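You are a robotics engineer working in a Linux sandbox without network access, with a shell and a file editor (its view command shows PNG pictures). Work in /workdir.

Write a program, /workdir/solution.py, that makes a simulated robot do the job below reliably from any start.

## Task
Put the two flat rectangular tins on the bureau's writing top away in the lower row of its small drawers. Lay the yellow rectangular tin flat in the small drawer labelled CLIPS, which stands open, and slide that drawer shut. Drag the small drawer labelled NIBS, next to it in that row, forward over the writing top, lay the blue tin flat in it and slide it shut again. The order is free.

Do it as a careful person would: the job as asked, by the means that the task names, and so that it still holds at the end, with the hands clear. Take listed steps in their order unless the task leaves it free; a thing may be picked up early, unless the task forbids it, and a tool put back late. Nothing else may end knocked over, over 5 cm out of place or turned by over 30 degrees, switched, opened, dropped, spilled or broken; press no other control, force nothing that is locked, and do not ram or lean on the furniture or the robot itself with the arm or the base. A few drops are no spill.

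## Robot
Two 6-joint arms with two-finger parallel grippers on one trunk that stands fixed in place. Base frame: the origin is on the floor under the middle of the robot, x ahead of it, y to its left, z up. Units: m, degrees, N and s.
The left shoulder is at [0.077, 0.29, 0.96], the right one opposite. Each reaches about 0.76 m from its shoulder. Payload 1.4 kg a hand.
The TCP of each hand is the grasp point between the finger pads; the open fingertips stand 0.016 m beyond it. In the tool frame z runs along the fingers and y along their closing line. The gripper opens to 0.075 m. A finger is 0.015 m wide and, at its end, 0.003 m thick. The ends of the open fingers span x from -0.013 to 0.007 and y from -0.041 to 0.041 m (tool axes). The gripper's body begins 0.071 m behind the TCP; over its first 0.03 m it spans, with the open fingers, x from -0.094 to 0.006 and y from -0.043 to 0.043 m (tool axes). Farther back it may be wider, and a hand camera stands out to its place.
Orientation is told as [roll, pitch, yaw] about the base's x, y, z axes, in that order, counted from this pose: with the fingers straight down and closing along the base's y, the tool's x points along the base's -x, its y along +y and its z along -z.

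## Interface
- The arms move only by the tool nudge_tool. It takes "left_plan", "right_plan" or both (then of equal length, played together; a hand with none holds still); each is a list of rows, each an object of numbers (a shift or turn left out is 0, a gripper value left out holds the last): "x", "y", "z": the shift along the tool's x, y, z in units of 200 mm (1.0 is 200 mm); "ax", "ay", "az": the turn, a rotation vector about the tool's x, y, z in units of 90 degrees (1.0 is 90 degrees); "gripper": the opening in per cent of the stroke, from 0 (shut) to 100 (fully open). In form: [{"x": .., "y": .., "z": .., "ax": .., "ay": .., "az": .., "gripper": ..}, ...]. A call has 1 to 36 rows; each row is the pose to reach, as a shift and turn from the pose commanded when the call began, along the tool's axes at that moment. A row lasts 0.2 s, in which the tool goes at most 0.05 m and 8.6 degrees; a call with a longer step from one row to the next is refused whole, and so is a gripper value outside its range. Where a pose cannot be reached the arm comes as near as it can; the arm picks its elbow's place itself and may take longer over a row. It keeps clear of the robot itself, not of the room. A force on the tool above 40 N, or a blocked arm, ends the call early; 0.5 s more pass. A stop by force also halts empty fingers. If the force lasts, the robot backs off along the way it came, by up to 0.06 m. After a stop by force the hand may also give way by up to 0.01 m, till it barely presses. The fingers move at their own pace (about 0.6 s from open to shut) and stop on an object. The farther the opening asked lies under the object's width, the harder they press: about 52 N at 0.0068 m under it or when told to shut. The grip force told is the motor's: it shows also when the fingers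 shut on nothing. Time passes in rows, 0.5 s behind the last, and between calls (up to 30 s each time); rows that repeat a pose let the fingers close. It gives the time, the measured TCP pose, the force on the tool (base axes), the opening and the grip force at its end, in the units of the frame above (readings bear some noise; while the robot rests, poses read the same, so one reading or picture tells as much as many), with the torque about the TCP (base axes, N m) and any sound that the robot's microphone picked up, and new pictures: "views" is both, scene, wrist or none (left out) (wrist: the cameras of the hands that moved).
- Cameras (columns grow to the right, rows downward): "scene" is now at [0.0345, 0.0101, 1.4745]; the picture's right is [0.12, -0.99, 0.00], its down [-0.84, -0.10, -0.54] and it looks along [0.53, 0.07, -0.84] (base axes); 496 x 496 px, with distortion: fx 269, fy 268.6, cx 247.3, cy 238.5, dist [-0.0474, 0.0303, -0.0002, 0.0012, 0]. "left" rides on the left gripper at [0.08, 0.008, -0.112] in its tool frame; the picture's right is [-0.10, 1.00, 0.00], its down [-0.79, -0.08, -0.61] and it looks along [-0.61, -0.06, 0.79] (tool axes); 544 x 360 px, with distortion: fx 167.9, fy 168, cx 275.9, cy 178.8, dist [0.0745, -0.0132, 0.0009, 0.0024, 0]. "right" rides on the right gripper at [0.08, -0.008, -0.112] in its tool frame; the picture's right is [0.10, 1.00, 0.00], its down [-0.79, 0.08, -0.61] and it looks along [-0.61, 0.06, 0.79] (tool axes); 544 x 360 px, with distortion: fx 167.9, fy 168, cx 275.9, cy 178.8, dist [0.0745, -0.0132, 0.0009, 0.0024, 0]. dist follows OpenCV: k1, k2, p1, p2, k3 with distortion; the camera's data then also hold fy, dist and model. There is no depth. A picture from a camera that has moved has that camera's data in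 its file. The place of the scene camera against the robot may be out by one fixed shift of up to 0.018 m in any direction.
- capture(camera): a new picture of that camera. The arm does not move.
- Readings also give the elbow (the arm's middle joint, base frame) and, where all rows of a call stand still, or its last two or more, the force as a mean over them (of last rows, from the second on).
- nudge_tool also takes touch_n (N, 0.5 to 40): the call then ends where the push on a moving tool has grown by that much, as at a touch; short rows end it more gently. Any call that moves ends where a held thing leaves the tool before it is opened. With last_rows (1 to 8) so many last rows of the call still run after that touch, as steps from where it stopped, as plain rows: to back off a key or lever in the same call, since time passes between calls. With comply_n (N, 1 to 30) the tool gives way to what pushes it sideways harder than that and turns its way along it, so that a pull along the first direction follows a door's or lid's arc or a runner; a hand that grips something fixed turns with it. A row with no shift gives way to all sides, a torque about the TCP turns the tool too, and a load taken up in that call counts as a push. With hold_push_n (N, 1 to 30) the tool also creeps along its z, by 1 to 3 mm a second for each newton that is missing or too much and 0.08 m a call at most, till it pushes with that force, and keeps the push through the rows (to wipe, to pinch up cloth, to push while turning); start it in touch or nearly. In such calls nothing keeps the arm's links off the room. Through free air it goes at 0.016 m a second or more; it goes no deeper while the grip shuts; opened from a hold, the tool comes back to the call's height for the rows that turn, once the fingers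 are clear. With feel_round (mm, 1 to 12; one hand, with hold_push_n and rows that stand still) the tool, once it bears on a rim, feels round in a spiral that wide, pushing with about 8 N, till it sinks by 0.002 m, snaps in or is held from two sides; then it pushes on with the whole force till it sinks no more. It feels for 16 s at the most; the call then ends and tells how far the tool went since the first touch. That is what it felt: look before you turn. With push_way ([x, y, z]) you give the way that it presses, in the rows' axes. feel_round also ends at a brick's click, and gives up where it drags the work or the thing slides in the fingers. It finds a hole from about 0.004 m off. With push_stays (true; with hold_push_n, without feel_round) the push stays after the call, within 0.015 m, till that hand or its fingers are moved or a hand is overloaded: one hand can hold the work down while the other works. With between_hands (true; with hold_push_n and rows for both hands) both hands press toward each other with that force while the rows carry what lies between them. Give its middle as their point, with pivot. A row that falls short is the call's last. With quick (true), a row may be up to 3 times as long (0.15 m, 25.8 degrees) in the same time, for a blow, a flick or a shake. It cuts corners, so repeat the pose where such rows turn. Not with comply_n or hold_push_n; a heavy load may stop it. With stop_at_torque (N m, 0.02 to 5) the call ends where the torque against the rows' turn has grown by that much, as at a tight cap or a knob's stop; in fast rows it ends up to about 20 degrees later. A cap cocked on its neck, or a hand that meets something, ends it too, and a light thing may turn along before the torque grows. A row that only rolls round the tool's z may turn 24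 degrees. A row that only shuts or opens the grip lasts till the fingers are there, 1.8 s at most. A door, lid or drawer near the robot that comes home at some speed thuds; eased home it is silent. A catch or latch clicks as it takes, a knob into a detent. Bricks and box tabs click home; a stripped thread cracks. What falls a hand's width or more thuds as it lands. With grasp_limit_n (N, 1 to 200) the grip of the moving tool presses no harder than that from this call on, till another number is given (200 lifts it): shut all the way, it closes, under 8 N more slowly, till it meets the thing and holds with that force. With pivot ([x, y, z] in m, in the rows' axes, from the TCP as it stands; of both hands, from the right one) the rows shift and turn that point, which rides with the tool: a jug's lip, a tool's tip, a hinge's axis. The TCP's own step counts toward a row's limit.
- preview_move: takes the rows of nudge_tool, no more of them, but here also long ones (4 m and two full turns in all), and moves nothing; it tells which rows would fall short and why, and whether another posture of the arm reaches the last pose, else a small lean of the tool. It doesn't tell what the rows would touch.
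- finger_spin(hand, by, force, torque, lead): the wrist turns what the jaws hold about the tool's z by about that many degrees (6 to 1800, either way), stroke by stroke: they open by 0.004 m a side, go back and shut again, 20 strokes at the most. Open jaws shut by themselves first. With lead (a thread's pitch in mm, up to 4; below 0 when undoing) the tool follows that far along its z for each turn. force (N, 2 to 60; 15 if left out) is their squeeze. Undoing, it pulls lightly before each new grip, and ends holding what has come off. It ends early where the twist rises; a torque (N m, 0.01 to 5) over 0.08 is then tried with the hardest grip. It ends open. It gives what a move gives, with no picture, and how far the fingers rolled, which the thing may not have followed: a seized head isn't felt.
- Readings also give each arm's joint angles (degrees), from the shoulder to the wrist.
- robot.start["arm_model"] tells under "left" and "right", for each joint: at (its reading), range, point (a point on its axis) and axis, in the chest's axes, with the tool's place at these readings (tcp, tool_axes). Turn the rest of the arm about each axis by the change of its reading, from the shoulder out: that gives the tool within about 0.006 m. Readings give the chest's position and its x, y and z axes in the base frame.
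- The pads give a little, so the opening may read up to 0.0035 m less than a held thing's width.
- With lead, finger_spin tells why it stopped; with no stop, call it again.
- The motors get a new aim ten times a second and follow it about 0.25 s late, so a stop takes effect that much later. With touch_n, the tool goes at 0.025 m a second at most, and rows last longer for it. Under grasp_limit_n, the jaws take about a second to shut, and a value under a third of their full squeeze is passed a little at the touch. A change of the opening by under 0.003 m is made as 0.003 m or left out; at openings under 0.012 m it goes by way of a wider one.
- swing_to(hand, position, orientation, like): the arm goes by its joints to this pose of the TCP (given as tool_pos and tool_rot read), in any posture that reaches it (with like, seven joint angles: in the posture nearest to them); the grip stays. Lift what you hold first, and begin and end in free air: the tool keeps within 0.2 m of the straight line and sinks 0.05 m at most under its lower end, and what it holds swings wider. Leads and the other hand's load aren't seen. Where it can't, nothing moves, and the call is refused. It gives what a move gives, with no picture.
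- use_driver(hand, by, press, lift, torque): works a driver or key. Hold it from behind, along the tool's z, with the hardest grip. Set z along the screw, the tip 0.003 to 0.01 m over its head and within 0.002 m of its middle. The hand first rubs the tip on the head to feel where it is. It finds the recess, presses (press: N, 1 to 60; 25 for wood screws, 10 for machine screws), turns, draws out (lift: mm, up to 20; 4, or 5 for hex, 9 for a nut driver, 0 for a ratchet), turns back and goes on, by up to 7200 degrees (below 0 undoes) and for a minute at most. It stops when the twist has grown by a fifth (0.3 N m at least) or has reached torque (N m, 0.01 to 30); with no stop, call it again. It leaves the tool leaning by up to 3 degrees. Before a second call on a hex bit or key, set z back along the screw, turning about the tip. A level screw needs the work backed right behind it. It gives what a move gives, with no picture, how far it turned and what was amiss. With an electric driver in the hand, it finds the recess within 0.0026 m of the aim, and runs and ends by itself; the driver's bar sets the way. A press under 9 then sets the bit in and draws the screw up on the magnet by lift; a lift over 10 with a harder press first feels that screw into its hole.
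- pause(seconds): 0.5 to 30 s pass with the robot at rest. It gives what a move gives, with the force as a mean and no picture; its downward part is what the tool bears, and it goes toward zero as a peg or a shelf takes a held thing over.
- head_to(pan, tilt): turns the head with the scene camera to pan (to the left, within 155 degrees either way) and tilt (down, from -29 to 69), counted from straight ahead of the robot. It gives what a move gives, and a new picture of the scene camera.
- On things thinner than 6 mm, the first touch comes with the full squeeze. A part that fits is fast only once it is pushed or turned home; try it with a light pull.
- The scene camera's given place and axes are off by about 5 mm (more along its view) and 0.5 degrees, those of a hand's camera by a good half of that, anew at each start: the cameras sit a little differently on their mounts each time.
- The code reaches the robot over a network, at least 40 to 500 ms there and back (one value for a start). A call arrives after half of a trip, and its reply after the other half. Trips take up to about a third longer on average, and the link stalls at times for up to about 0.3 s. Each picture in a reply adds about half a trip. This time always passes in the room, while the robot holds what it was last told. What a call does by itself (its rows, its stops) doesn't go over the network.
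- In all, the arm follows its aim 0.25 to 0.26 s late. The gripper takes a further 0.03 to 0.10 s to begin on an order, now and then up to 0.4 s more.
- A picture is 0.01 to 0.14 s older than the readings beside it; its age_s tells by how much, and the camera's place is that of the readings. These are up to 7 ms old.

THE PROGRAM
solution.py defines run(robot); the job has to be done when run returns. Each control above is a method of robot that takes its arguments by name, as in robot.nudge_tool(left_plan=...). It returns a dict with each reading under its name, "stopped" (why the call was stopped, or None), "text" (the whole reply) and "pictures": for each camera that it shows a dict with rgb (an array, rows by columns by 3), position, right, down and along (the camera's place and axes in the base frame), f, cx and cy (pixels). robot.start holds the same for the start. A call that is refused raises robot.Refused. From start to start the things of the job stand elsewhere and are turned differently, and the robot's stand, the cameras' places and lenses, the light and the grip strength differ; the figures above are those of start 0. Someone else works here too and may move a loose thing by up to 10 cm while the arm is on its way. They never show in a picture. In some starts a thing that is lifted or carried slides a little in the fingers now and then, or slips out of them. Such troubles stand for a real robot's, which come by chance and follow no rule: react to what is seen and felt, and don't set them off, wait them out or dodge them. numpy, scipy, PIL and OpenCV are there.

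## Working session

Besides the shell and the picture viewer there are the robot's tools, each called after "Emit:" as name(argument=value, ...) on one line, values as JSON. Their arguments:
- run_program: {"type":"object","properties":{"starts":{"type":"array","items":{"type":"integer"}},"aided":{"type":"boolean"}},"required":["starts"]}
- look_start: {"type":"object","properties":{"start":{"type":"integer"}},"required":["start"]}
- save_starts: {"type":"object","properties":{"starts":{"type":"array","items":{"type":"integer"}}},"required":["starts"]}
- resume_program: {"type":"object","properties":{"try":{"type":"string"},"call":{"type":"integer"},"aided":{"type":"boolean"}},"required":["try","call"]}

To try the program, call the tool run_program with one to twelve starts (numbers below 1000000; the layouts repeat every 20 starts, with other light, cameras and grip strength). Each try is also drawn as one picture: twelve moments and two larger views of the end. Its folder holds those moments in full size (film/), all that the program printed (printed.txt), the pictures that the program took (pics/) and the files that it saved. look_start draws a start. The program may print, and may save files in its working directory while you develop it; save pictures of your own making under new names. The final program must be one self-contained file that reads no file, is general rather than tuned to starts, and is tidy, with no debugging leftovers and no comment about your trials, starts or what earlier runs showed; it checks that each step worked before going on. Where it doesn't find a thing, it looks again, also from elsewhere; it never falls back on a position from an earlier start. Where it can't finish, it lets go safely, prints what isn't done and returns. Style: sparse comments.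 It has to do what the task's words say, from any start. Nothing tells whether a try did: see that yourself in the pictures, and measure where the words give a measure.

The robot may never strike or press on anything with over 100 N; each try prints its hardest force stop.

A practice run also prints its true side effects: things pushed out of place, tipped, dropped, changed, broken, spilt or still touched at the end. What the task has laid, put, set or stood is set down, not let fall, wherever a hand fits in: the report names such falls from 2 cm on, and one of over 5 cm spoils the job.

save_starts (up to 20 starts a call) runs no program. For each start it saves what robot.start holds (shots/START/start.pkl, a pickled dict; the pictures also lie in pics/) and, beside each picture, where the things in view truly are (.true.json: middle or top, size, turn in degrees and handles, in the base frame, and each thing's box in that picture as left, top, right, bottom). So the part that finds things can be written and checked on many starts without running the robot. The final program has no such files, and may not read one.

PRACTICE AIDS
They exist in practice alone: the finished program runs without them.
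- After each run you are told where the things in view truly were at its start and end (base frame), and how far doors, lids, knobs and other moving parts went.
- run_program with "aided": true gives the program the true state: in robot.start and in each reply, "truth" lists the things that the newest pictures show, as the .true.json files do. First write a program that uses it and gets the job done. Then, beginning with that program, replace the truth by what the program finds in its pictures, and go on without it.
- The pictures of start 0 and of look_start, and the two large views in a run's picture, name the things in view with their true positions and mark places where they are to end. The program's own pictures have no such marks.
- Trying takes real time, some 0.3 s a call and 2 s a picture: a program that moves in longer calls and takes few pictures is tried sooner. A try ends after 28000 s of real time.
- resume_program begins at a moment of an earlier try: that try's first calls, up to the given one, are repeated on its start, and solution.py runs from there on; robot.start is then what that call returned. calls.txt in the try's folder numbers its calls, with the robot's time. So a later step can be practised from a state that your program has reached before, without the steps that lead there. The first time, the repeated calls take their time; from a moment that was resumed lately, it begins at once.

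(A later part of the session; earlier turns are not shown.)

```bash
cd /workdir/dev; cat p2_see.py
```

```text
from p1_model import *  # BUILD-DROP


# ---------------------------------------------------------------- pictures

class View:
    """A picture with its lens and the pose that is told for its camera."""

    def __init__(self, picture):
        self.rgb = np.asarray(picture["rgb"], np.float32)
        u, _, v = np.linalg.svd(np.array([picture["right"], picture["down"], picture["along"]]).T)
        self.T = pose(picture["position"], u @ v)
        self.focus = np.array([picture["f"], picture.get("fy", picture["f"])])
        self.centre = np.array([picture["cx"], picture["cy"]])
        self.dist = np.array(picture.get("dist", np.zeros(5)), float)
        self.free = np.ones(self.rgb.shape[:2], np.float32)

    def pixels(self, points):
        depth = np.maximum(points[..., 2], 1e-3)
        x, y = points[..., 0] / depth + 1e3 * (points[..., 2] <= 1e-3), points[..., 1] / depth
        r = np.minimum(x * x + y * y, 4.0)
        k1, k2, p1, p2, k3 = self.dist
        gain = 1 + r * (k1 + r * (k2 + r * k3)) + 2 * (p1 * np.clip(y, -2, 2) + p2 * np.clip(x, -2, 2))
        return np.stack([x * gain + p2 * r, y * gain + p1 * r], -1) * self.focus + self.centre

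    def shows(self, uv):
        return sample(self.free, uv) > 0.99

    def mix(self, red, green, blue, blur=0.7):
        return cv2.GaussianBlur(self.rgb @ np.float32([red, green, blue]), (0, 0), blur)

    def paper(self, blur=0.7):
        """High on labels, on their ink as on their paper, and low on wood."""
        return self.mix(-1, 0, 1.37, blur)


def sample(image, uv):
    flat = np.clip(uv, -9, 9999).reshape(-1, 2).astype(np.float32)
    padded = np.pad(flat, ((0, -len(flat) % 1024), (0, 0))).reshape(-1, 1024, 2)
    values = cv2.remap(image, padded, None, cv2.INTER_LINEAR)
    return values.reshape((-1,) + image.shape[2:])[:len(flat)].reshape(uv.shape[:-1] + image.shape[2:])


def hidden(eye, points, boxes):
    eye = eye[..., None, :]
    result = np.zeros((points - eye).shape[:-1], bool)
    for box in np.reshape(boxes, (-1, 3, 2)):
        s = (box - eye[..., None]) / (points - eye + 1e-9)[..., None]
        enter, leave = s.min(-1).max(-1), s.max(-1).min(-1)
        result |= (enter < leave) & (enter < 0.985) & (leave > 0)
    return result


def detail(camera, points, normal):
    """Grows with the number of pixels that a patch at each point takes up."""
    sight = camera[..., None, :3, 3] - points
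    return np.maximum(sight @ normal, 0) / np.linalg.norm(sight, axis=-1) ** 3


def search(score, spread, count=400, rounds=5, seed=0):
    """The best parameters near zero, by drawing ever closer round the best ones so far."""
    rng = np.random.default_rng(seed)
    best, width = np.zeros((1, len(spread))), 1.0
    for _ in range(rounds):
        drawn = best[rng.integers(len(best), size=count)] + rng.normal(size=(count, len(spread))) * spread * width
        drawn = np.vstack([best, drawn])
        best, width = drawn[np.argsort(-score(drawn))[:8]], width * 0.55
    return best[0]


def fit_edges(view, image, place, start, covariance, reaches, contrast, first=None, within=1.0):
    """Fits a model to the edges of a picture that are brighter inside than outside.

    place(parameters) gives points on the model's edges, points further along them and points
    outside them, in the camera's frame. Returns the parameters, their covariance and the edges found.
    """
    p, prior = np.array(start if first is None else first, float), np.linalg.inv(covariance)
    steps = np.sqrt(np.diag(covariance)) * 0.01
    for reach in reaches:
        uv, ahead, outside = view.pixels(place(p))
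        normal = (ahead - uv)[:, ::-1] * [1, -1]
        normal *= (np.sign(((outside - uv) * normal).sum(1)) / (np.linalg.norm(normal, axis=1) + 1e-9))[:, None]
        offsets = np.arange(-reach - 1.5, reach + 1.6, 0.5)
        track = uv[:, None] + normal[:, None] * offsets[:, None]
        profile = sample(image, track)
        drop = profile[:, :-4] - profile[:, 4:]
        peaks = drop[:, 1:-1] * (drop[:, 1:-1] >= np.maximum(drop[:, :-2], drop[:, 2:]))
        at = 1 + np.argmax(peaks * np.exp(-0.35 * (offsets[3:-3] / reach) ** 2), axis=1)
        before, peak, after = (drop[np.arange(len(uv)), at + k] for k in (-1, 0, 1))
        miss = offsets[at + 2] + 0.25 * np.clip((after - before) / np.maximum(2 * peak - before - after, 1e-6), -2, 2)
        good = view.shows(track).all(1) & (peak > contrast) & (peak >= np.maximum(before, after))
        J = np.stack([((view.pixels(place(p + d)[0]) - uv) * normal).sum(1) / d.sum() for d in np.diag(steps)], 1)
        move = np.zeros(len(p))
        for scale in (reach, reach / 2, reach / 4, reach / 4):
            weight = good * np.minimum(peak / (3 * contrast), 1) / (1 + ((miss - J @ move) / max(scale, 0.5)) ** 2) ** 2
            information = prior + (J.T * weight) @ J
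            move = np.linalg.solve(information, (J.T * weight) @ miss - prior @ (p - start))
        p = p + move
    return p, np.linalg.inv(information), good & (abs(miss - J @ move) < within)


# ---------------------------------------------------------------- the bureau's labels

def label_edges(slid):
    """Points on the rims of the eight labels, points further along the rims and points outside them."""
    rim = [((0, s, side), (0, 0, side)) for s in np.linspace(-0.88, 0.88, 9) for side in (1, -1)]
    rim += [((0, side, s), (0, side, 0)) for s in np.linspace(-0.55, 0.55, 3) for side in (1, -1)]
    points, outward = np.array(rim).transpose(1, 0, 2)
    middles = np.array([(0.0, y, z) for z in LABEL_Z for y in (0.15, 0, -0.15, -0.3)])
    middles[:2, 0] = -np.asarray(slid)
    points = (middles[:, None] + points * (0, *LABEL_HALF)).reshape(-1, 3)
    outward = np.tile(outward, (8, 1))
    return np.stack([points, points + 0.002 * np.cross(outward, (1, 0, 0)), points + 0.004 * outward])


def contrast_along(view, image, inside, outside):
    """How much brighter the picture is at the inside points, and where it shows both kinds."""
    uv = view.pixels(np.stack([inside, outside]))
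    values = sample(image, uv)
    return values[0] - values[1], view.shows(uv).all(0)


def find_bureau(view):
    """The bureau's pose from a head picture, and the number of its labels that are seen there."""
    image, cell = view.paper(), 0.005
    xs, ys = np.arange(0.25, 1.1, cell), np.arange(-0.9, 0.9, cell)
    plane = np.stack(np.meshgrid(xs, ys, [0], indexing="ij"), -1)[:, :, 0]
    best, found = -1, None
    for yaw in range(-180, 180, 3):
        frame, total = pose(view.T[:3, 3] * (1, 1, 0), turn(2, yaw)), 0
        for z in LABEL_Z:
            uv = view.pixels(apply(inverse(view.T) @ shifted(frame, z * UP), plane))
            flat = sample(image, uv)
            bar, gap = cv2.blur(flat, (15, 1)), cv2.blur(flat, (5, 1))
            around = np.max([np.roll(bar, 6, 0), np.roll(bar, -6, 0), np.roll(gap, 15, 1), np.roll(gap, -15, 1)], 0)
            label = np.sqrt(np.clip(bar - around, 0, 40) * cv2.erode(sample(view.free, uv), np.ones((5, 19))))
            total += sum(np.roll(label, -round(y / cell), 1) for y in (0.15, 0, -0.15, -0.3))
            if z == LABEL_Z[0]:
                total += np.roll(label, (round(TRAVEL / cell), -30), (0, 1)) - np.roll(label, -30, 1)
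        if total.max() > best:
            best, found = total.max(), frame @ pose(plane.reshape(-1, 3)[total.argmax()], np.eye(3))
    edges = label_edges((TRAVEL, 0))

    def bureau(p):
        return found @ pose((p[0], p[1], 0), turn(2, p[2]))

    p, _, agree = fit_edges(view, image, lambda p: apply(inverse(view.T) @ bureau(p), edges),
                            np.zeros(3), np.diag([0.01, 0.01, 2]) ** 2, (2, 2), 4)
    return bureau(p), int((agree.reshape(8, -1).mean(1) > 0.55).sum())


# ---------------------------------------------------------------- the hand in its own picture

def hand_outline(gap):
    """Convex parts that cover the hand."""
    fingers = np.split(finger_points(gap), 2)
    blocks = [((0.007, -0.094), 0.024 + gap / 2, (-0.06, -0.071)), ((0.007, -0.094), 0.045, (-0.064, -0.09)),
              ((-0.014, -0.07), 0.03, (-0.09, -0.16))]
    return fingers + [np.c_[tuple(grid(x, (-y, y), z))] for x, y, z in blocks]


def blank_out(view, parts, grow):
    covered = np.zeros(view.free.shape, np.uint8)
    for points in parts:
        cv2.fillConvexPoly(covered, cv2.convexHull(view.pixels(points).round().astype(np.int32)), 1)
    view.free *= 1 - cv2.dilate(covered, cv2.getStructuringElement(cv2.MORPH_ELLIPSE, (2 * grow + 1,) * 2))


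def fit_mount(view, mount, side):
    """Where a hand's camera truly sits on the tool, from the outline of the open fingers."""
    def outline(step):
        outer, inner = np.linspace(-0.052, 0.012, 17) + step, np.linspace(-0.026, 0.011, 12) + step
        back = np.interp(inner, [-0.035, 0.002, 0.012], [-0.041, -0.0175, -0.008])
        one = np.vstack([np.c_[0.007 + 0 * outer, FULL_GAP / 2 + finger_section(outer)[1], outer],
                         np.c_[back, FULL_GAP / 2 + 0 * inner, inner]])
        slide = [(0.007, side * y + step, -0.0642) for y in np.linspace(0.006, 0.02, 5)]
        return np.vstack([one, one * (1, -1, 1), slide])

    outward = np.repeat([(0, 1, 0), (0, -1, 0), (0, -1, 0), (0, 1, 0), (0, 0, 1)], [17, 12, 17, 12, 5], 0)
    edges = np.stack([outline(0), outline(0.0005), outline(0) + 0.002 * outward])
    image, spread = view.mix(-2, 0, 1), np.array([0.003, 0.003, 0.004, 0.25, 0.25, 0.25])

    def score(p):
        to_camera = inverse(mount @ from_twist(p))
        contrast, _ = contrast_along(view, image, apply(to_camera, 2 * edges[0] - edges[2]), apply(to_camera, edges[2]))
        return np.clip(contrast, -60, 60).mean(1)

    first = search(score, spread * (1.3, 1.3, 1.3, 0, 0, 0))
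    p, _, agree = fit_edges(view, image, lambda p: apply(inverse(mount @ from_twist(p)), edges),
                            np.zeros(6), np.diag(spread) ** 2, (4, 3, 2), 15, first)
    return mount @ from_twist(p), agree.mean()


# ---------------------------------------------------------------- the tins

def tint(view, camera, colour):
    """How yellow or dark blue each pixel is against the wood of the writing top."""
    x, y = grid(np.linspace(-0.27, -0.01, 14), np.linspace(-0.38, 0.23, 30))
    uv = view.pixels(apply(inverse(camera), np.c_[x, y, 0 * x + TOP]))
    uv = uv[view.shows(uv)]
    wood = np.median(sample(view.rgb, uv) if len(uv) > 30 else view.rgb[view.free > 0], 0) + 1
    more, less = np.eye(3)[[1, 2] if colour == "yellow" else [2, 0]] / wood
    hue = 180 * view.mix(*(more - less)) / (view.mix(*(more + less)) + 1.5)
    return hue if colour == "yellow" else hue + 28 * np.clip(0.9 - view.mix(*less), 0, 1)


def cast(T, rays):
    """Which rays meet the paint and which the label of a tin that has the pose T in the camera's frame."""
    eyes = inverse(T)[..., :3, 3:].astype(np.float32)
    ways = np.swapaxes(T[..., :3, :3], -1, -2).astype(np.float32) @ rays.T + np.float32(1e-9)
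    middle, half = -eyes / ways, abs(np.float32(TIN_HALF - 0.0003)[:, None] / ways)
    enter = (middle - half).max(-2)
    hit = enter < (middle + half).min(-2)
    x, y, z = np.moveaxis(eyes + ways * enter[..., None, :], -2, 0)
    label = hit & (abs(x) < 0.0085) & (abs(y) < 0.0175) & (z > 0.006)
    return hit & ~label, label


def fit_tin(view, image, camera, place, spread, screens):
    """Fits place(parameters), a tin's pose, to the tinted patch round it.

    Also gives the share of the tin that is in view, how well patch and paint overlap, and how plain the label is.
    """
    p, scatter = np.zeros(len(spread)), np.random.default_rng(0).uniform(-2, 2, (40, len(spread)))
    for width in (spread, np.minimum(spread, np.where(spread < 0.1, 0.003, 6))):
        points = apply(inverse(camera) @ place(p + scatter * width), 1.15 * TIN_POINTS[::3]).reshape(-1, 3)
        ahead = np.clip(points[:, :2] / np.maximum(points[:, 2:], 0.02), -2, 2)
        rays = np.c_[tuple(grid(*np.linspace(ahead.min(0), ahead.max(0), 40).T, [1]))].astype(np.float32)
        uv = view.pixels(rays)
        shown = view.shows(uv) & ~screened(camera, rays, place(p), screens)
        values = sample(image, uv)
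        if (values[shown] > 22).sum() < 20:
            return p, 0.0, 0.0, 0.0
        low, high = np.percentile(values[shown], 25), np.median(values[shown & (values > 22)])
        middle = (min(low, high - 16) + high) / 2
        weight = np.clip((values - middle) / (0.6 * (high - middle)), -0.7, 1)[shown]

        def score(step):
            paint, label = cast(inverse(camera) @ place(p + step), rays[shown])
            return (paint - 0.5 * label) @ weight - 0.002 * abs(weight).sum() * (((p + step) / spread) ** 2).sum(1) / 4

        p = p + search(score, width, 200, 6)
    paint, label = cast(inverse(camera) @ place(p), rays)
    seen, paint, label = shown[paint].mean() if paint.any() else 0.0, paint[shown], label[shown]
    overlap = (paint & (weight > 0)).sum() / max((paint | (weight > 0)).sum(), 1)
    return p, seen, overlap, high - np.median(values[shown][label]) if label.sum() > 15 else np.inf


def screened(camera, rays, tin, screens):
    """Which rays meet a screen before they reach the middle plane of a tin."""
    ways, eye, up = rays @ camera[:3, :3].T, camera[:3, 3], tin[:3, 2]
    reach = np.clip(((tin[:3, 3] - eye) @ up) / (ways @ up + 1e-9), 0, None)
    far = np.linalg.norm(tin[:3, 3] - eye) / np.linalg.norm(ways, axis=1)
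    return hidden(eye, eye + ways * np.clip(reach, far - 0.025, far + 0.02)[:, None], screens)


def lying_tin(view, image, camera, guess, spread, screens, least_label):
    """The pose of a tin that lies flat near guess, and how well it is seen there."""
    def lying(p):
        return shifted(guess, p * (1, 1, 0)) @ pose(np.zeros(3), turn(2, p[..., 2]))

    p, seen, overlap, label = fit_tin(view, image, camera, lying, np.array(spread), screens)
    trace("    fit", lying(p)[:2, 3] * 1000, np.round([seen * 100, overlap * 100, label]))  # BUILD-DROP
    plain = overlap > 0.55 and label > least_label and detail(camera, lying(p)[None, :3, 3], UP)[0] > 2.8
    return lying(p), overlap * seen * plain


def find_tin(view, camera, colour, region, screens, guess=None):
    """A tin that lies flat within region (x0, x1, y0, y1, height), or None."""
    image = tint(view, camera, colour)
    found = [(None, 0.35)]
    if guess is not None:
        found.append(lying_tin(view, image, camera, guess, (0.005, 0.005, 6), screens, -9))
        if found[-1][1] > 0.6:
            return found[-1][0]
    x0, x1, y0, y1, z = region
    xs, ys = np.arange(x0, x1, 0.004), np.arange(y0, y1, 0.004)
    plane = np.c_[(*grid(xs, ys, [z + 0.011]),)]
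    uv = view.pixels(apply(inverse(camera), plane))
    shown = view.shows(uv) & ~hidden(camera[:3, 3], plane, screens)
    flat = (np.clip(sample(image, uv), 0, 45) * shown).reshape(len(xs), -1)
    heat = (cv2.GaussianBlur(flat, (0, 0), 3.5) - 0.7 * cv2.GaussianBlur(flat, (0, 0), 10)).ravel()
    while heat.max() > 5 and len(found) < 6:
        middle = np.append(plane[heat.argmax(), :2], z + TIN_HALF[2])
        heat[np.linalg.norm(plane - middle, axis=1) < 0.04] = 0
        tin, quality = lying_tin(view, image, camera, pose(middle, np.eye(3)), (0.013, 0.013, 70), screens, 12)
        found.append((tin, quality * (x0 < tin[0, 3] < x1 and y0 < tin[1, 3] < y1)))
    trace("    found", colour, [round(float(f[1]), 2) for f in found[1:]])  # BUILD-DROP
    return max(found, key=lambda entry: entry[1])[0]


def drawer_opening(view, camera, name, screens):
    """How far a drawer stands out, from its label; None where the label isn't seen well."""
    image, index = view.paper(), list(COLUMN).index(name)
    edges = label_edges((0, 0)).reshape(3, 8, -1, 3)[:, index]
    slid = np.arange(-0.002, TRAVEL + 0.006, 0.001)
    rims, beside = (e - slid[:, None, None] * (1, 0, 0) for e in edges[::2])
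    contrast, seen = contrast_along(view, image, *apply(inverse(camera), np.stack([2 * rims - beside, beside])))
    seen &= ~hidden(camera[:3, 3], rims.reshape(-1, 3), screens).reshape(seen.shape)
    best = np.argmax((np.clip(contrast, -20, 20) * seen).sum(1))
    if seen[best].mean() < 0.4:
        return None
    p, doubt, agree = fit_edges(view, image, lambda p: apply(inverse(camera), edges[:, seen[best]] - p * (1, 0, 0)),
                                slid[[best]], np.array([[0.005 ** 2]]), (3, 2), 6)
    return float(p[0]) if agree.mean() > 0.7 and doubt[0, 0] < 0.001 ** 2 else None
```

```bash
cd /workdir/dev; cat p3_arm.py p4_plan.py
```

```text
from p2_see import *  # BUILD-DROP


# ---------------------------------------------------------------- the arms

class Arm:
    """Moves one arm by its joints and keeps track of where its hand truly is."""

    def __init__(self, robot, name):
        self.robot, self.name, self.side = robot, name, 1 if name == "left" else -1
        self.note(robot.start)
        self.command, self.adrift = self.reading, False
        self.bureau = np.eye(4)
        self.errors = np.zeros(10)
        self.doubt = np.diag([1.0, 1.0, 1.2, 2.5, 2.5, 2.0, 0.016, 0.016, 0.0015, 0.8]) ** 2
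        self.located, self.held, self.width = False, None, 0.0
        self.mount, self.mount_fit = inverse(self.reading) @ View(robot.start["pictures"][name]).T, 0.0
        self.told_mount = self.mount
        self.lens = self.masked(robot.start["pictures"][name])

    def note(self, reply):
        R = Rotation.from_euler("xyz", reply[self.name + "_tool_rot"], degrees=True).as_matrix()
        self.reading = pose(reply[self.name + "_tool_pos"], R @ FINGERS_DOWN)
        self.q = solve(self.side, self.reading)
        self.gap, self.angles = reply[self.name + "_finger_gap"], list(reply[self.name + "_joint angles"])

    def calibrate(self, picture):
        if self.mount_fit < 0.92 and self.gap > FULL_GAP - 0.001:
            mount, fit = fit_mount(View(picture), self.told_mount, self.side)
            if fit > self.mount_fit:
                self.mount, self.mount_fit = mount, fit

    def frame(self, errors):
        """The bureau's pose in the base frame; errors holds six joint offsets and four corrections of that pose."""
        return self.bureau @ pose(errors[..., 6:9], turn(2, errors[..., 9]))

    def tool(self, q=None):
        return inverse(self.frame(self.errors)) @ forward(self.side, (self.q if q is None else q) + self.errors[:6])

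    def joints(self, T):
        return solve(self.side, self.frame(self.errors) @ T) - self.errors[:6]

    def distance(self, point):
        return np.linalg.norm((apply(self.frame(self.errors), np.array([point]))[0] - shoulder(self.side))[:2])

    def friction(self, q):
        """How far the joints stay behind their command when they move."""
        reach = np.linalg.norm(forward(self.side, q)[:2, 3] - shoulder(self.side)[:2])
        return np.array([0.2, 0.05 + 0.9 * reach, 0.35, 0.3, 0.35, 0.3])

    def send(self, poses, gap=None, **options):
        for first in range(0, len(poses), 36):
            part = poses[first:first + 36]
            twists = to_twist(inverse(self.command) @ part) / ((0.2,) * 3 + (90,) * 3)
            rows = [dict(zip(("x", "y", "z", "ax", "ay", "az"), map(float, twist))) for twist in twists]
            if gap is not None:
                rows[0]["gripper"] = float(np.clip(100 * gap / FULL_GAP, 0, 100))
            reply = self.robot.nudge_tool(**{self.name + "_plan": rows}, views="none", **options)
            self.note(reply)
            trace("send", self, reply)  # BUILD-DROP
            if reply["stopped"]:
                passed = np.concatenate([line(A, B, 10) for A, B in zip([self.command, *part], part)])
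                self.command, self.adrift = passed[np.argmin(travel(passed, self.reading))], True
                return reply["stopped"]
            self.command = part[-1]
        return None

    def follow(self, path, step=0.025, gap=None, keep=False):
        """Goes through joint poses, at step metres a row, slowly at both ends. Returns why it was stopped.

        The command leads each joint by its friction, or with keep by as much as it does now.
        """
        corners = np.vstack([self.q, path])
        fine = resample(corners, np.linspace(0, len(corners) - 1, 20 * len(corners)))
        poses = forward(self.side, fine)
        gone = np.append(0, np.cumsum(travel(poses[:-1], poses[1:]) + 1e-9))
        count = int(np.ceil(gone[-1] / step)) + 3
        pace = np.minimum(np.minimum(np.arange(1, count + 1) / 2, np.arange(count, 0, -1) / 3.5), 1)
        Q = resample(fine, np.interp(np.cumsum(pace) / pace.sum() * gone[-1], gone, np.arange(len(fine))))
        lead, turned, way, commands = solve(self.side, self.command) - self.q, self.q, np.zeros(6), []
        for q in np.vstack([Q, Q[-1], Q[-1]]):
            moves = abs(q - turned) > 0.06
            way, turned = np.where(moves, np.sign(q - turned), way), np.where(moves, q, turned)
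            if not keep:
                lead = lead + np.clip(SAG + way * self.friction(q) - lead, -0.7, 0.7) * abs(way)
            commands.append(q + lead)
        stopped = self.send(forward(self.side, np.array(commands)), gap)
        trace("follow", self, Q[-1], way)  # BUILD-DROP
        return stopped

    def settle(self, goal, within, tries=3):
        for _ in range(tries):
            miss = to_twist(inverse(self.reading) @ forward(self.side, goal))
            if np.linalg.norm(miss * (1, 1, 1, 0.001, 0.001, 0.001)) < within:
                break
            stopped = self.send(line(self.command, self.command @ from_twist(0.85 * miss), 3)[[0, 1, 2, 2]])
            trace("follow", self, goal, np.zeros(6))  # BUILD-DROP
            if stopped:
                return stopped
        return None

    def relax(self):
        """Stops pulling or pushing."""
        self.send(line(self.command, forward(self.side, self.q + SAG), 5))

    def resync(self):
        """Makes the commanded pose known again after a call has been cut short."""
        if self.adrift:
            target = self.reading
            angles = Rotation.from_matrix(target[:3, :3] @ FINGERS_DOWN).as_euler("xyz", degrees=True)
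            self.note(self.robot.swing_to(hand=self.name, position=target[:3, 3].tolist(), orientation=angles.tolist(),
                                          like=self.angles))
            self.command, self.adrift = target, False

    def grip(self, gap, force=30):
        return self.send(self.command[None], gap, grasp_limit_n=force)

    def picture(self):
        reply = self.robot.capture(camera=self.name)
        trace("capture", self, reply)  # BUILD-DROP
        return self.masked(reply["pictures"][self.name])

    def masked(self, picture):
        self.calibrate(picture)
        view = View(picture)
        blank_out(view, [apply(inverse(self.mount), part) for part in hand_outline(self.gap)], 3)
        return view

    def correct(self, view, edges, screens):
        """Improves the joint offsets and the bureau's pose from the edges of the labels in view."""
        self.doubt[:6, :6] += np.eye(6) * 0.15 ** 2
        camera = self.tool() @ self.mount
        edges = edges[:, ~hidden(camera[:3, 3], edges[0], screens)]
        if view.shows(view.pixels(apply(inverse(camera), edges[0]))).sum() < 15:
            return False

        def to_camera(p):
            return inverse(forward(self.side, self.q + p[..., :6]) @ self.mount) @ self.frame(p)

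        root, image = np.linalg.cholesky(self.doubt), view.paper(1.0)

        def score(z):
            T = to_camera(self.errors + z @ root.T)
            contrast, seen = contrast_along(view, image, apply(T, 2 * edges[0] - edges[2]), apply(T, edges[2]))
            return (np.clip(contrast, -30, 30) * seen).sum(1) - 12 * (z ** 2).sum(1)

        first = self.errors + search(score, np.ones(10), 600, 7) @ root.T
        errors, doubt, agree = fit_edges(view, view.paper(), lambda p: apply(to_camera(p), edges),
                                         self.errors, self.doubt, (3, 2, 2), 6, first)
        seen = view.shows(view.pixels(apply(to_camera(errors), edges[0]))).sum()
        trace("correct", self, errors, agree.sum(), seen)  # BUILD-DROP
        if agree.sum() < max(15, 0.5 * seen):
            return False
        self.errors, self.doubt, self.located = errors, doubt, True
        return True
from p3_arm import *  # BUILD-DROP


# ---------------------------------------------------------------- planning

class Desk:
    """What is known of the drawers and the tins, in the bureau's frame."""

    def __init__(self):
        self.slid = {"CLIPS": TRAVEL, "NIBS": 0.0}
        self.unsure = set()
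        self.tins = {}

    def changed(self, **slid):
        other = Desk()
        other.slid, other.tins = {**self.slid, **slid}, dict(self.tins)
        return other

    def labels(self):
        """The edges of the labels whose places are known."""
        edges = label_edges(list(self.slid.values())).reshape(3, 8, -1, 3)
        return np.delete(edges, [i for i, name in enumerate(self.slid) if name in self.unsure], 1).reshape(3, -1, 3)

    def drawers(self, without=None):
        return [box for name, slid in self.slid.items() if name != without for box in drawer_boxes(name, slid)]

    def screens(self, without=None):
        return self.drawers(without) + CABINET_BOXES[:3]

    def floors(self):
        return [DESK_BOX] + [(-slid, 0.05, COLUMN[name] - 0.07, COLUMN[name] + 0.07, TOP, FLOOR)
                             for name, slid in self.slid.items()]

    def obstacles(self, without=None):
        boxes = CABINET_BOXES + self.drawers(without) + [OTHER_THINGS_BOX]
        for colour, tin in self.tins.items():
            if colour != without:
                corners = apply(tin, TIN_POINTS)
                boxes.append(tuple(np.c_[corners.min(0), corners.max(0)].ravel()))
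        return boxes


def clearance(arm, q, desk, gap, held=None, without=None, may_rest=False):
    """The least room round the arm; with may_rest, fingers and tin may touch what they would stand on."""
    T, joints = links(arm.side, q + arm.errors[:6])
    to_bureau = inverse(arm.frame(arm.errors))
    obstacles, floors = desk.obstacles(without), desk.floors()
    tips = finger_points(gap) if held is None else np.vstack([finger_points(gap), apply(held, TIN_POINTS)])
    room = box_distance(apply(to_bureau @ T, tips), obstacles if may_rest else obstacles + floors).min(-1)
    for middles, radii in ((apply(T, HAND_BALLS[0]), HAND_BALLS[1] + 0.003), arm_balls(joints)):
        room = np.minimum(room, (box_distance(apply(to_bureau, middles), obstacles + floors) - radii).min(-1))
    own = box_distance(apply(T, np.vstack([tips[::12], HAND_BALLS[0][-14:]])), ROBOT_BOXES).min(-1) - 0.03
    return np.minimum(np.minimum(room, own), 0.03 + 0.01 * (joint_room(q) - 3))


def evolve(score, spread, count, rounds, seed=0):
    """The best parameters near zero, by differential evolution."""
    rng = np.random.default_rng(seed)
    pool = rng.normal(size=(2 * count, len(spread))) * spread
    pool[0] = 0
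    scores = score(pool)
    for _ in range(rounds):
        order = np.argsort(-scores)[:count]
        pool, scores = pool[order], scores[order]
        good, a, b = (pool[rng.integers(n, size=count)] for n in (count // 6, count, count))
        trial = pool + rng.uniform(0.4, 0.9, (count, 1)) * (good - pool + a - b)
        results = score(trial)
        pool[results > scores], scores = trial[results > scores], np.maximum(scores, results)
    return pool[np.argmax(scores)]


def reach_yaw(arm, point):
    """The direction from the arm's shoulder to a point, in the bureau's frame."""
    way = np.asarray(point) - apply(inverse(arm.frame(arm.errors)), shoulder(arm.side)[None])[0]
    return np.degrees(np.arctan2(way[1], way[0]))


def route(arm, desk, goal, gap, held=None, without=None, margin=0.02):
    """Joint poses that lead to goal, clear of everything, or None."""
    ends = np.array([arm.q, goal])
    T = arm.tool(ends)
    end_room = clearance(arm, ends, desk, gap, held, without)
    at = np.r_[np.arange(8) / 8, 1 + np.arange(18) / 18, 2 + np.arange(9) / 8]

    def corners(p):
        vias = np.clip(arm.joints(nudged(T, p.reshape(-1, 2, 4))), np.minimum(JOINT_LOW, ends.min(0)), JOINT_HIGH)
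        return np.stack([ends[0] + 0 * vias[:, 0], vias[:, 0], vias[:, 1], goal + 0 * vias[:, 0]], 1)

    def lack(p):
        Q = resample(corners(p), at)
        steps = np.linalg.norm(np.diff(arm.tool(Q)[..., :3, 3], axis=1), axis=-1)
        gone = np.pad(np.cumsum(steps, 1), ((0, 0), (1, 0)))
        wanted = np.minimum(np.minimum(end_room[0] + 0.2 * gone, end_room[1] + 0.2 * (gone[:, -1:] - gone)), margin)
        room = clearance(arm, Q, desk, gap, held, without)
        return np.maximum(wanted - room, 0), gone[:, -1], room.min(1)

    def score(p):
        short, length, _ = lack(p + lift)
        return -(20 * short.max(1) + 40 * short.mean(1) + length)

    if lack(np.zeros(8))[0].max() < 0.002:
        return goal[None]
    for seed, height in enumerate((0.03, 0.08, 0.14)):
        lift = np.array([-0.5 * height, 0, height, 0] * 2)
        p = evolve(score, np.array([0.025, 0.02, 0.03, 6] * 2), 24, 8, seed) + lift
        if lack(p)[2][0] > min(end_room.min(), 0.5 * margin) - 0.003:
            return corners(p)[0, 1:]
    return None


def lookout(arm, desk, probes, normal, margin, seed):
    """A joint pose from which the hand's camera sees the probes and the labels well."""
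    rng = np.random.default_rng(seed)
    places = rng.uniform((-0.42, -0.15, 0.86), (-0.05, 0.26, 1.06), (4000, 3))
    yaw = np.clip(reach_yaw(arm, probes.mean(0)), -45, 45)
    T = tool_pose(places, *rng.uniform((5, yaw - 45, -80), (70, yaw + 45, 80), (4000, 3)).T)
    q = arm.joints(T)
    q = q[joint_room(q) > 8][:1200]
    q = q[clearance(arm, q, desk, FULL_GAP) > margin]
    if not len(q):
        raise Failure("the %s hand has no place to look from" % arm.name)
    camera = arm.tool(q) @ arm.mount

    def sight(points, facing, enough):
        seen = arm.lens.shows(arm.lens.pixels(apply(inverse(camera), points)))
        seen &= ~hidden(camera[:, :3, 3], points, desk.screens())
        return (seen * np.sqrt(np.minimum(detail(camera, points, facing) / enough, 1))).mean(1)

    labels = sight(desk.labels()[0, ::5], np.array([-1.0, 0, 0]), 10)
    score = sight(probes, normal, 10) + np.minimum(labels, 0.4) - 0.0012 * abs(q - arm.q).max(1)
    return q[np.argmax(score + rng.normal(0, 0.08 * min(seed, 1), len(q)))]


def grasp(side, tilt, along):
    """The tool's pose on a flat tin, in its frame: heading along side quarter turns, tips just off the top."""
    T = tool_pose(np.zeros(3), tilt, 90.0 * np.asarray(side))
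    corner = turn(2, 90.0 * np.asarray(side))[..., 0] * np.asarray(along)[..., None] + (0.001 - TIN_HALF[2]) * UP
    return shifted(T, corner - T[..., :3, :3] @ (0.007, 0, 0.016))


def grip_width(side):
    return 2 * TIN_HALF[1 - side % 2]


def open_width(side):
    return min(grip_width(side) + 0.022, FULL_GAP)


def backed(T, height):
    """Drawn back along the fingers until it is so much higher."""
    return shifted(T, T[..., :3, 2] * (height / np.minimum(T[..., 2:3, 2], -0.5)))


def grasp_room(arm, desk, colour, T, side):
    """The clearance of grasp poses together with the way down to them."""
    q = arm.joints(np.stack([backed(T, h) for h in (0, 0.02, HOVER)]))
    room = np.where(joint_room(q).min(0) > 2, 1.0, -1.0)
    if (room > 0).any():
        room[room > 0] = clearance(arm, q[:, room > 0], desk, open_width(side), without=colour, may_rest=True).min(0)
    return room


def grasps(arm, desk, colour, tin):
    """All (side, tilt, along, clearance) with which the arm can take a tin."""
    found = []
    for side in range(4):
        tilt, along = grid(np.arange(5, 55, 5.0), FAR_END[side % 2] - np.array([0, 0.01, 0.02, 0.028]))
        room = grasp_room(arm, desk, colour, tin @ grasp(side, tilt, along), side)
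        found += [(side, t, a, r) for t, a, r in zip(tilt, along, room) if r > 0.003]
    return found


def laying(arm, desk, name, held, width):
    """The tool's pose that brings a held tin lowest into a drawer, and how far its middle then still has to sink."""
    aim = np.array([-0.045, COLUMN[name], 0])
    yaw = np.clip(reach_yaw(arm, aim), -25, 25)
    lowest = np.vstack([apply(held, TIN_POINTS), finger_points(width)[::12]])

    def poses(p):
        T = tool_pose(aim + np.clip(p[..., :3], -0.04, 0.04) * (1, 1, 0), 50 + p[..., 3], yaw + p[..., 4], p[..., 5])
        return shifted(T, (FLOOR - apply(T, lowest)[..., 2].min(-1) + np.maximum(p[..., 2], 0))[..., None] * UP)

    def cost(p):
        T = poses(p)
        q, tin = arm.joints(T), T @ held
        room = clearance(arm, q, desk, width + RELEASE, held, may_rest=True)
        short = np.maximum(0.0045 - room, 0) + 0.0003 * np.maximum(6 - joint_room(q), 0)
        short += 0.1 * np.maximum(apply(tin, TIN_POINTS)[..., 0].max(-1) + 0.018, 0)
        steep = 0.002 * np.maximum(np.degrees(np.arccos(np.minimum(abs(tin[..., 2, 2]), 1))) - 48, 0)
        sink = tin[..., 2, 3] - FLOOR - TIN_HALF[2]
        return sink + 0.5 * np.maximum(p[..., 2], 0) + 6 * short + steep + 0.03 * abs(T[..., 2, 1]) - 0.1 * room, sink, room

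    p = evolve(lambda p: -cost(p)[0], np.array([0.014, 0.012, 0.01, 10, 10, 6]), 48, 35)
    _, sink, room = cost(p)
    return poses(p), sink if room > 0.002 else np.inf


def way_in(arm, desk, goal, held, width):
    """The tool's poses above the drawer and halfway down to goal."""
    def poses(p):
        middle, above = np.moveaxis(nudged(goal, p.reshape(-1, 2, 4)), 1, 0)
        rise = (RIM + 0.012 - apply(above @ held, TIN_POINTS)[..., 2].min(-1))[:, None] * UP
        return np.stack([shifted(above, rise), shifted(middle, rise / 2), goal + 0 * above], 1)

    spread = np.array([0.012, 0.005, 0.012, 6, 0.016, 0.008, 0, 9])

    def score(p):
        Q = resample(arm.joints(poses(p)), np.linspace(0, 1.9, 12))
        room = np.minimum(clearance(arm, Q, desk, width + RELEASE, held, may_rest=True), 0.016)
        return 3 * np.minimum(room - np.linspace(0.004, 0, 12), 0.008).min(1) + room.mean(1) - 0.0001 * ((p / (spread + 1e-9)) ** 2).sum(1)

    return poses(evolve(score, spread, 36, 25))[0, :2]


def on_knob(name, slid, p):
    """The tool pinching a knob, swung round its axis by p[0] and away from it by p[1]."""
    R = turn(0, p[..., 0]) @ tool_pose(np.zeros(3), 60 - p[..., 1], 0)[..., :3, :3] @ turn(0, np.clip(p[..., 2], -8, 8))
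    return pose((-slid - 0.019, COLUMN[name], KNOB_Z) - R @ (-0.003, 0, 0.004), R)


def on_front(name, slid, p):
    """The shut fingertips against a drawer's front."""
    T = tool_pose(np.zeros(3), 60 + p[..., 2], p[..., 3], p[..., 4])
    tips = apply(T, finger_points(0))
    place = np.stack([-slid - tips[..., 0].max(-1), COLUMN[name] + np.clip(p[..., 0], -0.052, 0.052),
                      0.83 + np.clip(p[..., 1], -0.02, 0.02)], -1)
    return shifted(T, place - T[..., :3, 2] * (0, 0.016, 0.016))


def handling(arm, desk, name, hold, inmost):
    """The best parameters of hold (on_knob or on_front) for a drawer's travel out from inmost, their clearance and worth."""
    spread, gap = ((35, 10, 4), KNOB_GAP) if hold is on_knob else ((0.04, 0.01, 10, 20, 25), 0)

    def room(p):
        result = 1.0
        for slid in np.linspace(inmost, TRAVEL + 0.025, 5):
            T = hold(name, slid, p)
            result = np.minimum(result, clearance(arm, arm.joints(T), desk, gap, without=name))
            parts = drawer_boxes(name, slid)[:1] if hold is on_knob else drawer_boxes(name, slid)[3:]
            tips = box_distance(apply(T, finger_points(gap)), parts).min(-1)
            result = np.minimum(result, tips + 0.008 * (hold is on_knob))
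        return result

    def score(p):
        T = hold(name, inmost, p)
        ease = np.minimum(joint_room(arm.joints(T)), 20)
        return np.minimum(room(p), 0.015) + 0.0003 * ease + 0.015 * T[..., 0, 2]

    p = evolve(score, np.array(spread, float), 36, 16)
    return p, float(room(p)), float(score(p))


def sweep(name, p):
    """Boxes round all that passes low over the writing top when a drawer is pulled out by its knob."""
    T = on_knob(name, 0, p)
    middles = apply(T, np.vstack([finger_points(KNOB_GAP), HAND_BALLS[0]]))
    radii = np.append(np.zeros(len(middles) - len(HAND_BALLS[1])), HAND_BALLS[1])
    low = middles[:, 2] - radii < TOP + 0.024
    boxes = [(x - r - TRAVEL - 0.03, x + r, y - r, y + r, TOP, RIM) for (x, y, _), r in zip(middles[low], radii[low])]
    return boxes + [(-TRAVEL - 0.03, 0, COLUMN[name] - 0.075, COLUMN[name] + 0.075, TOP, RIM)]
```

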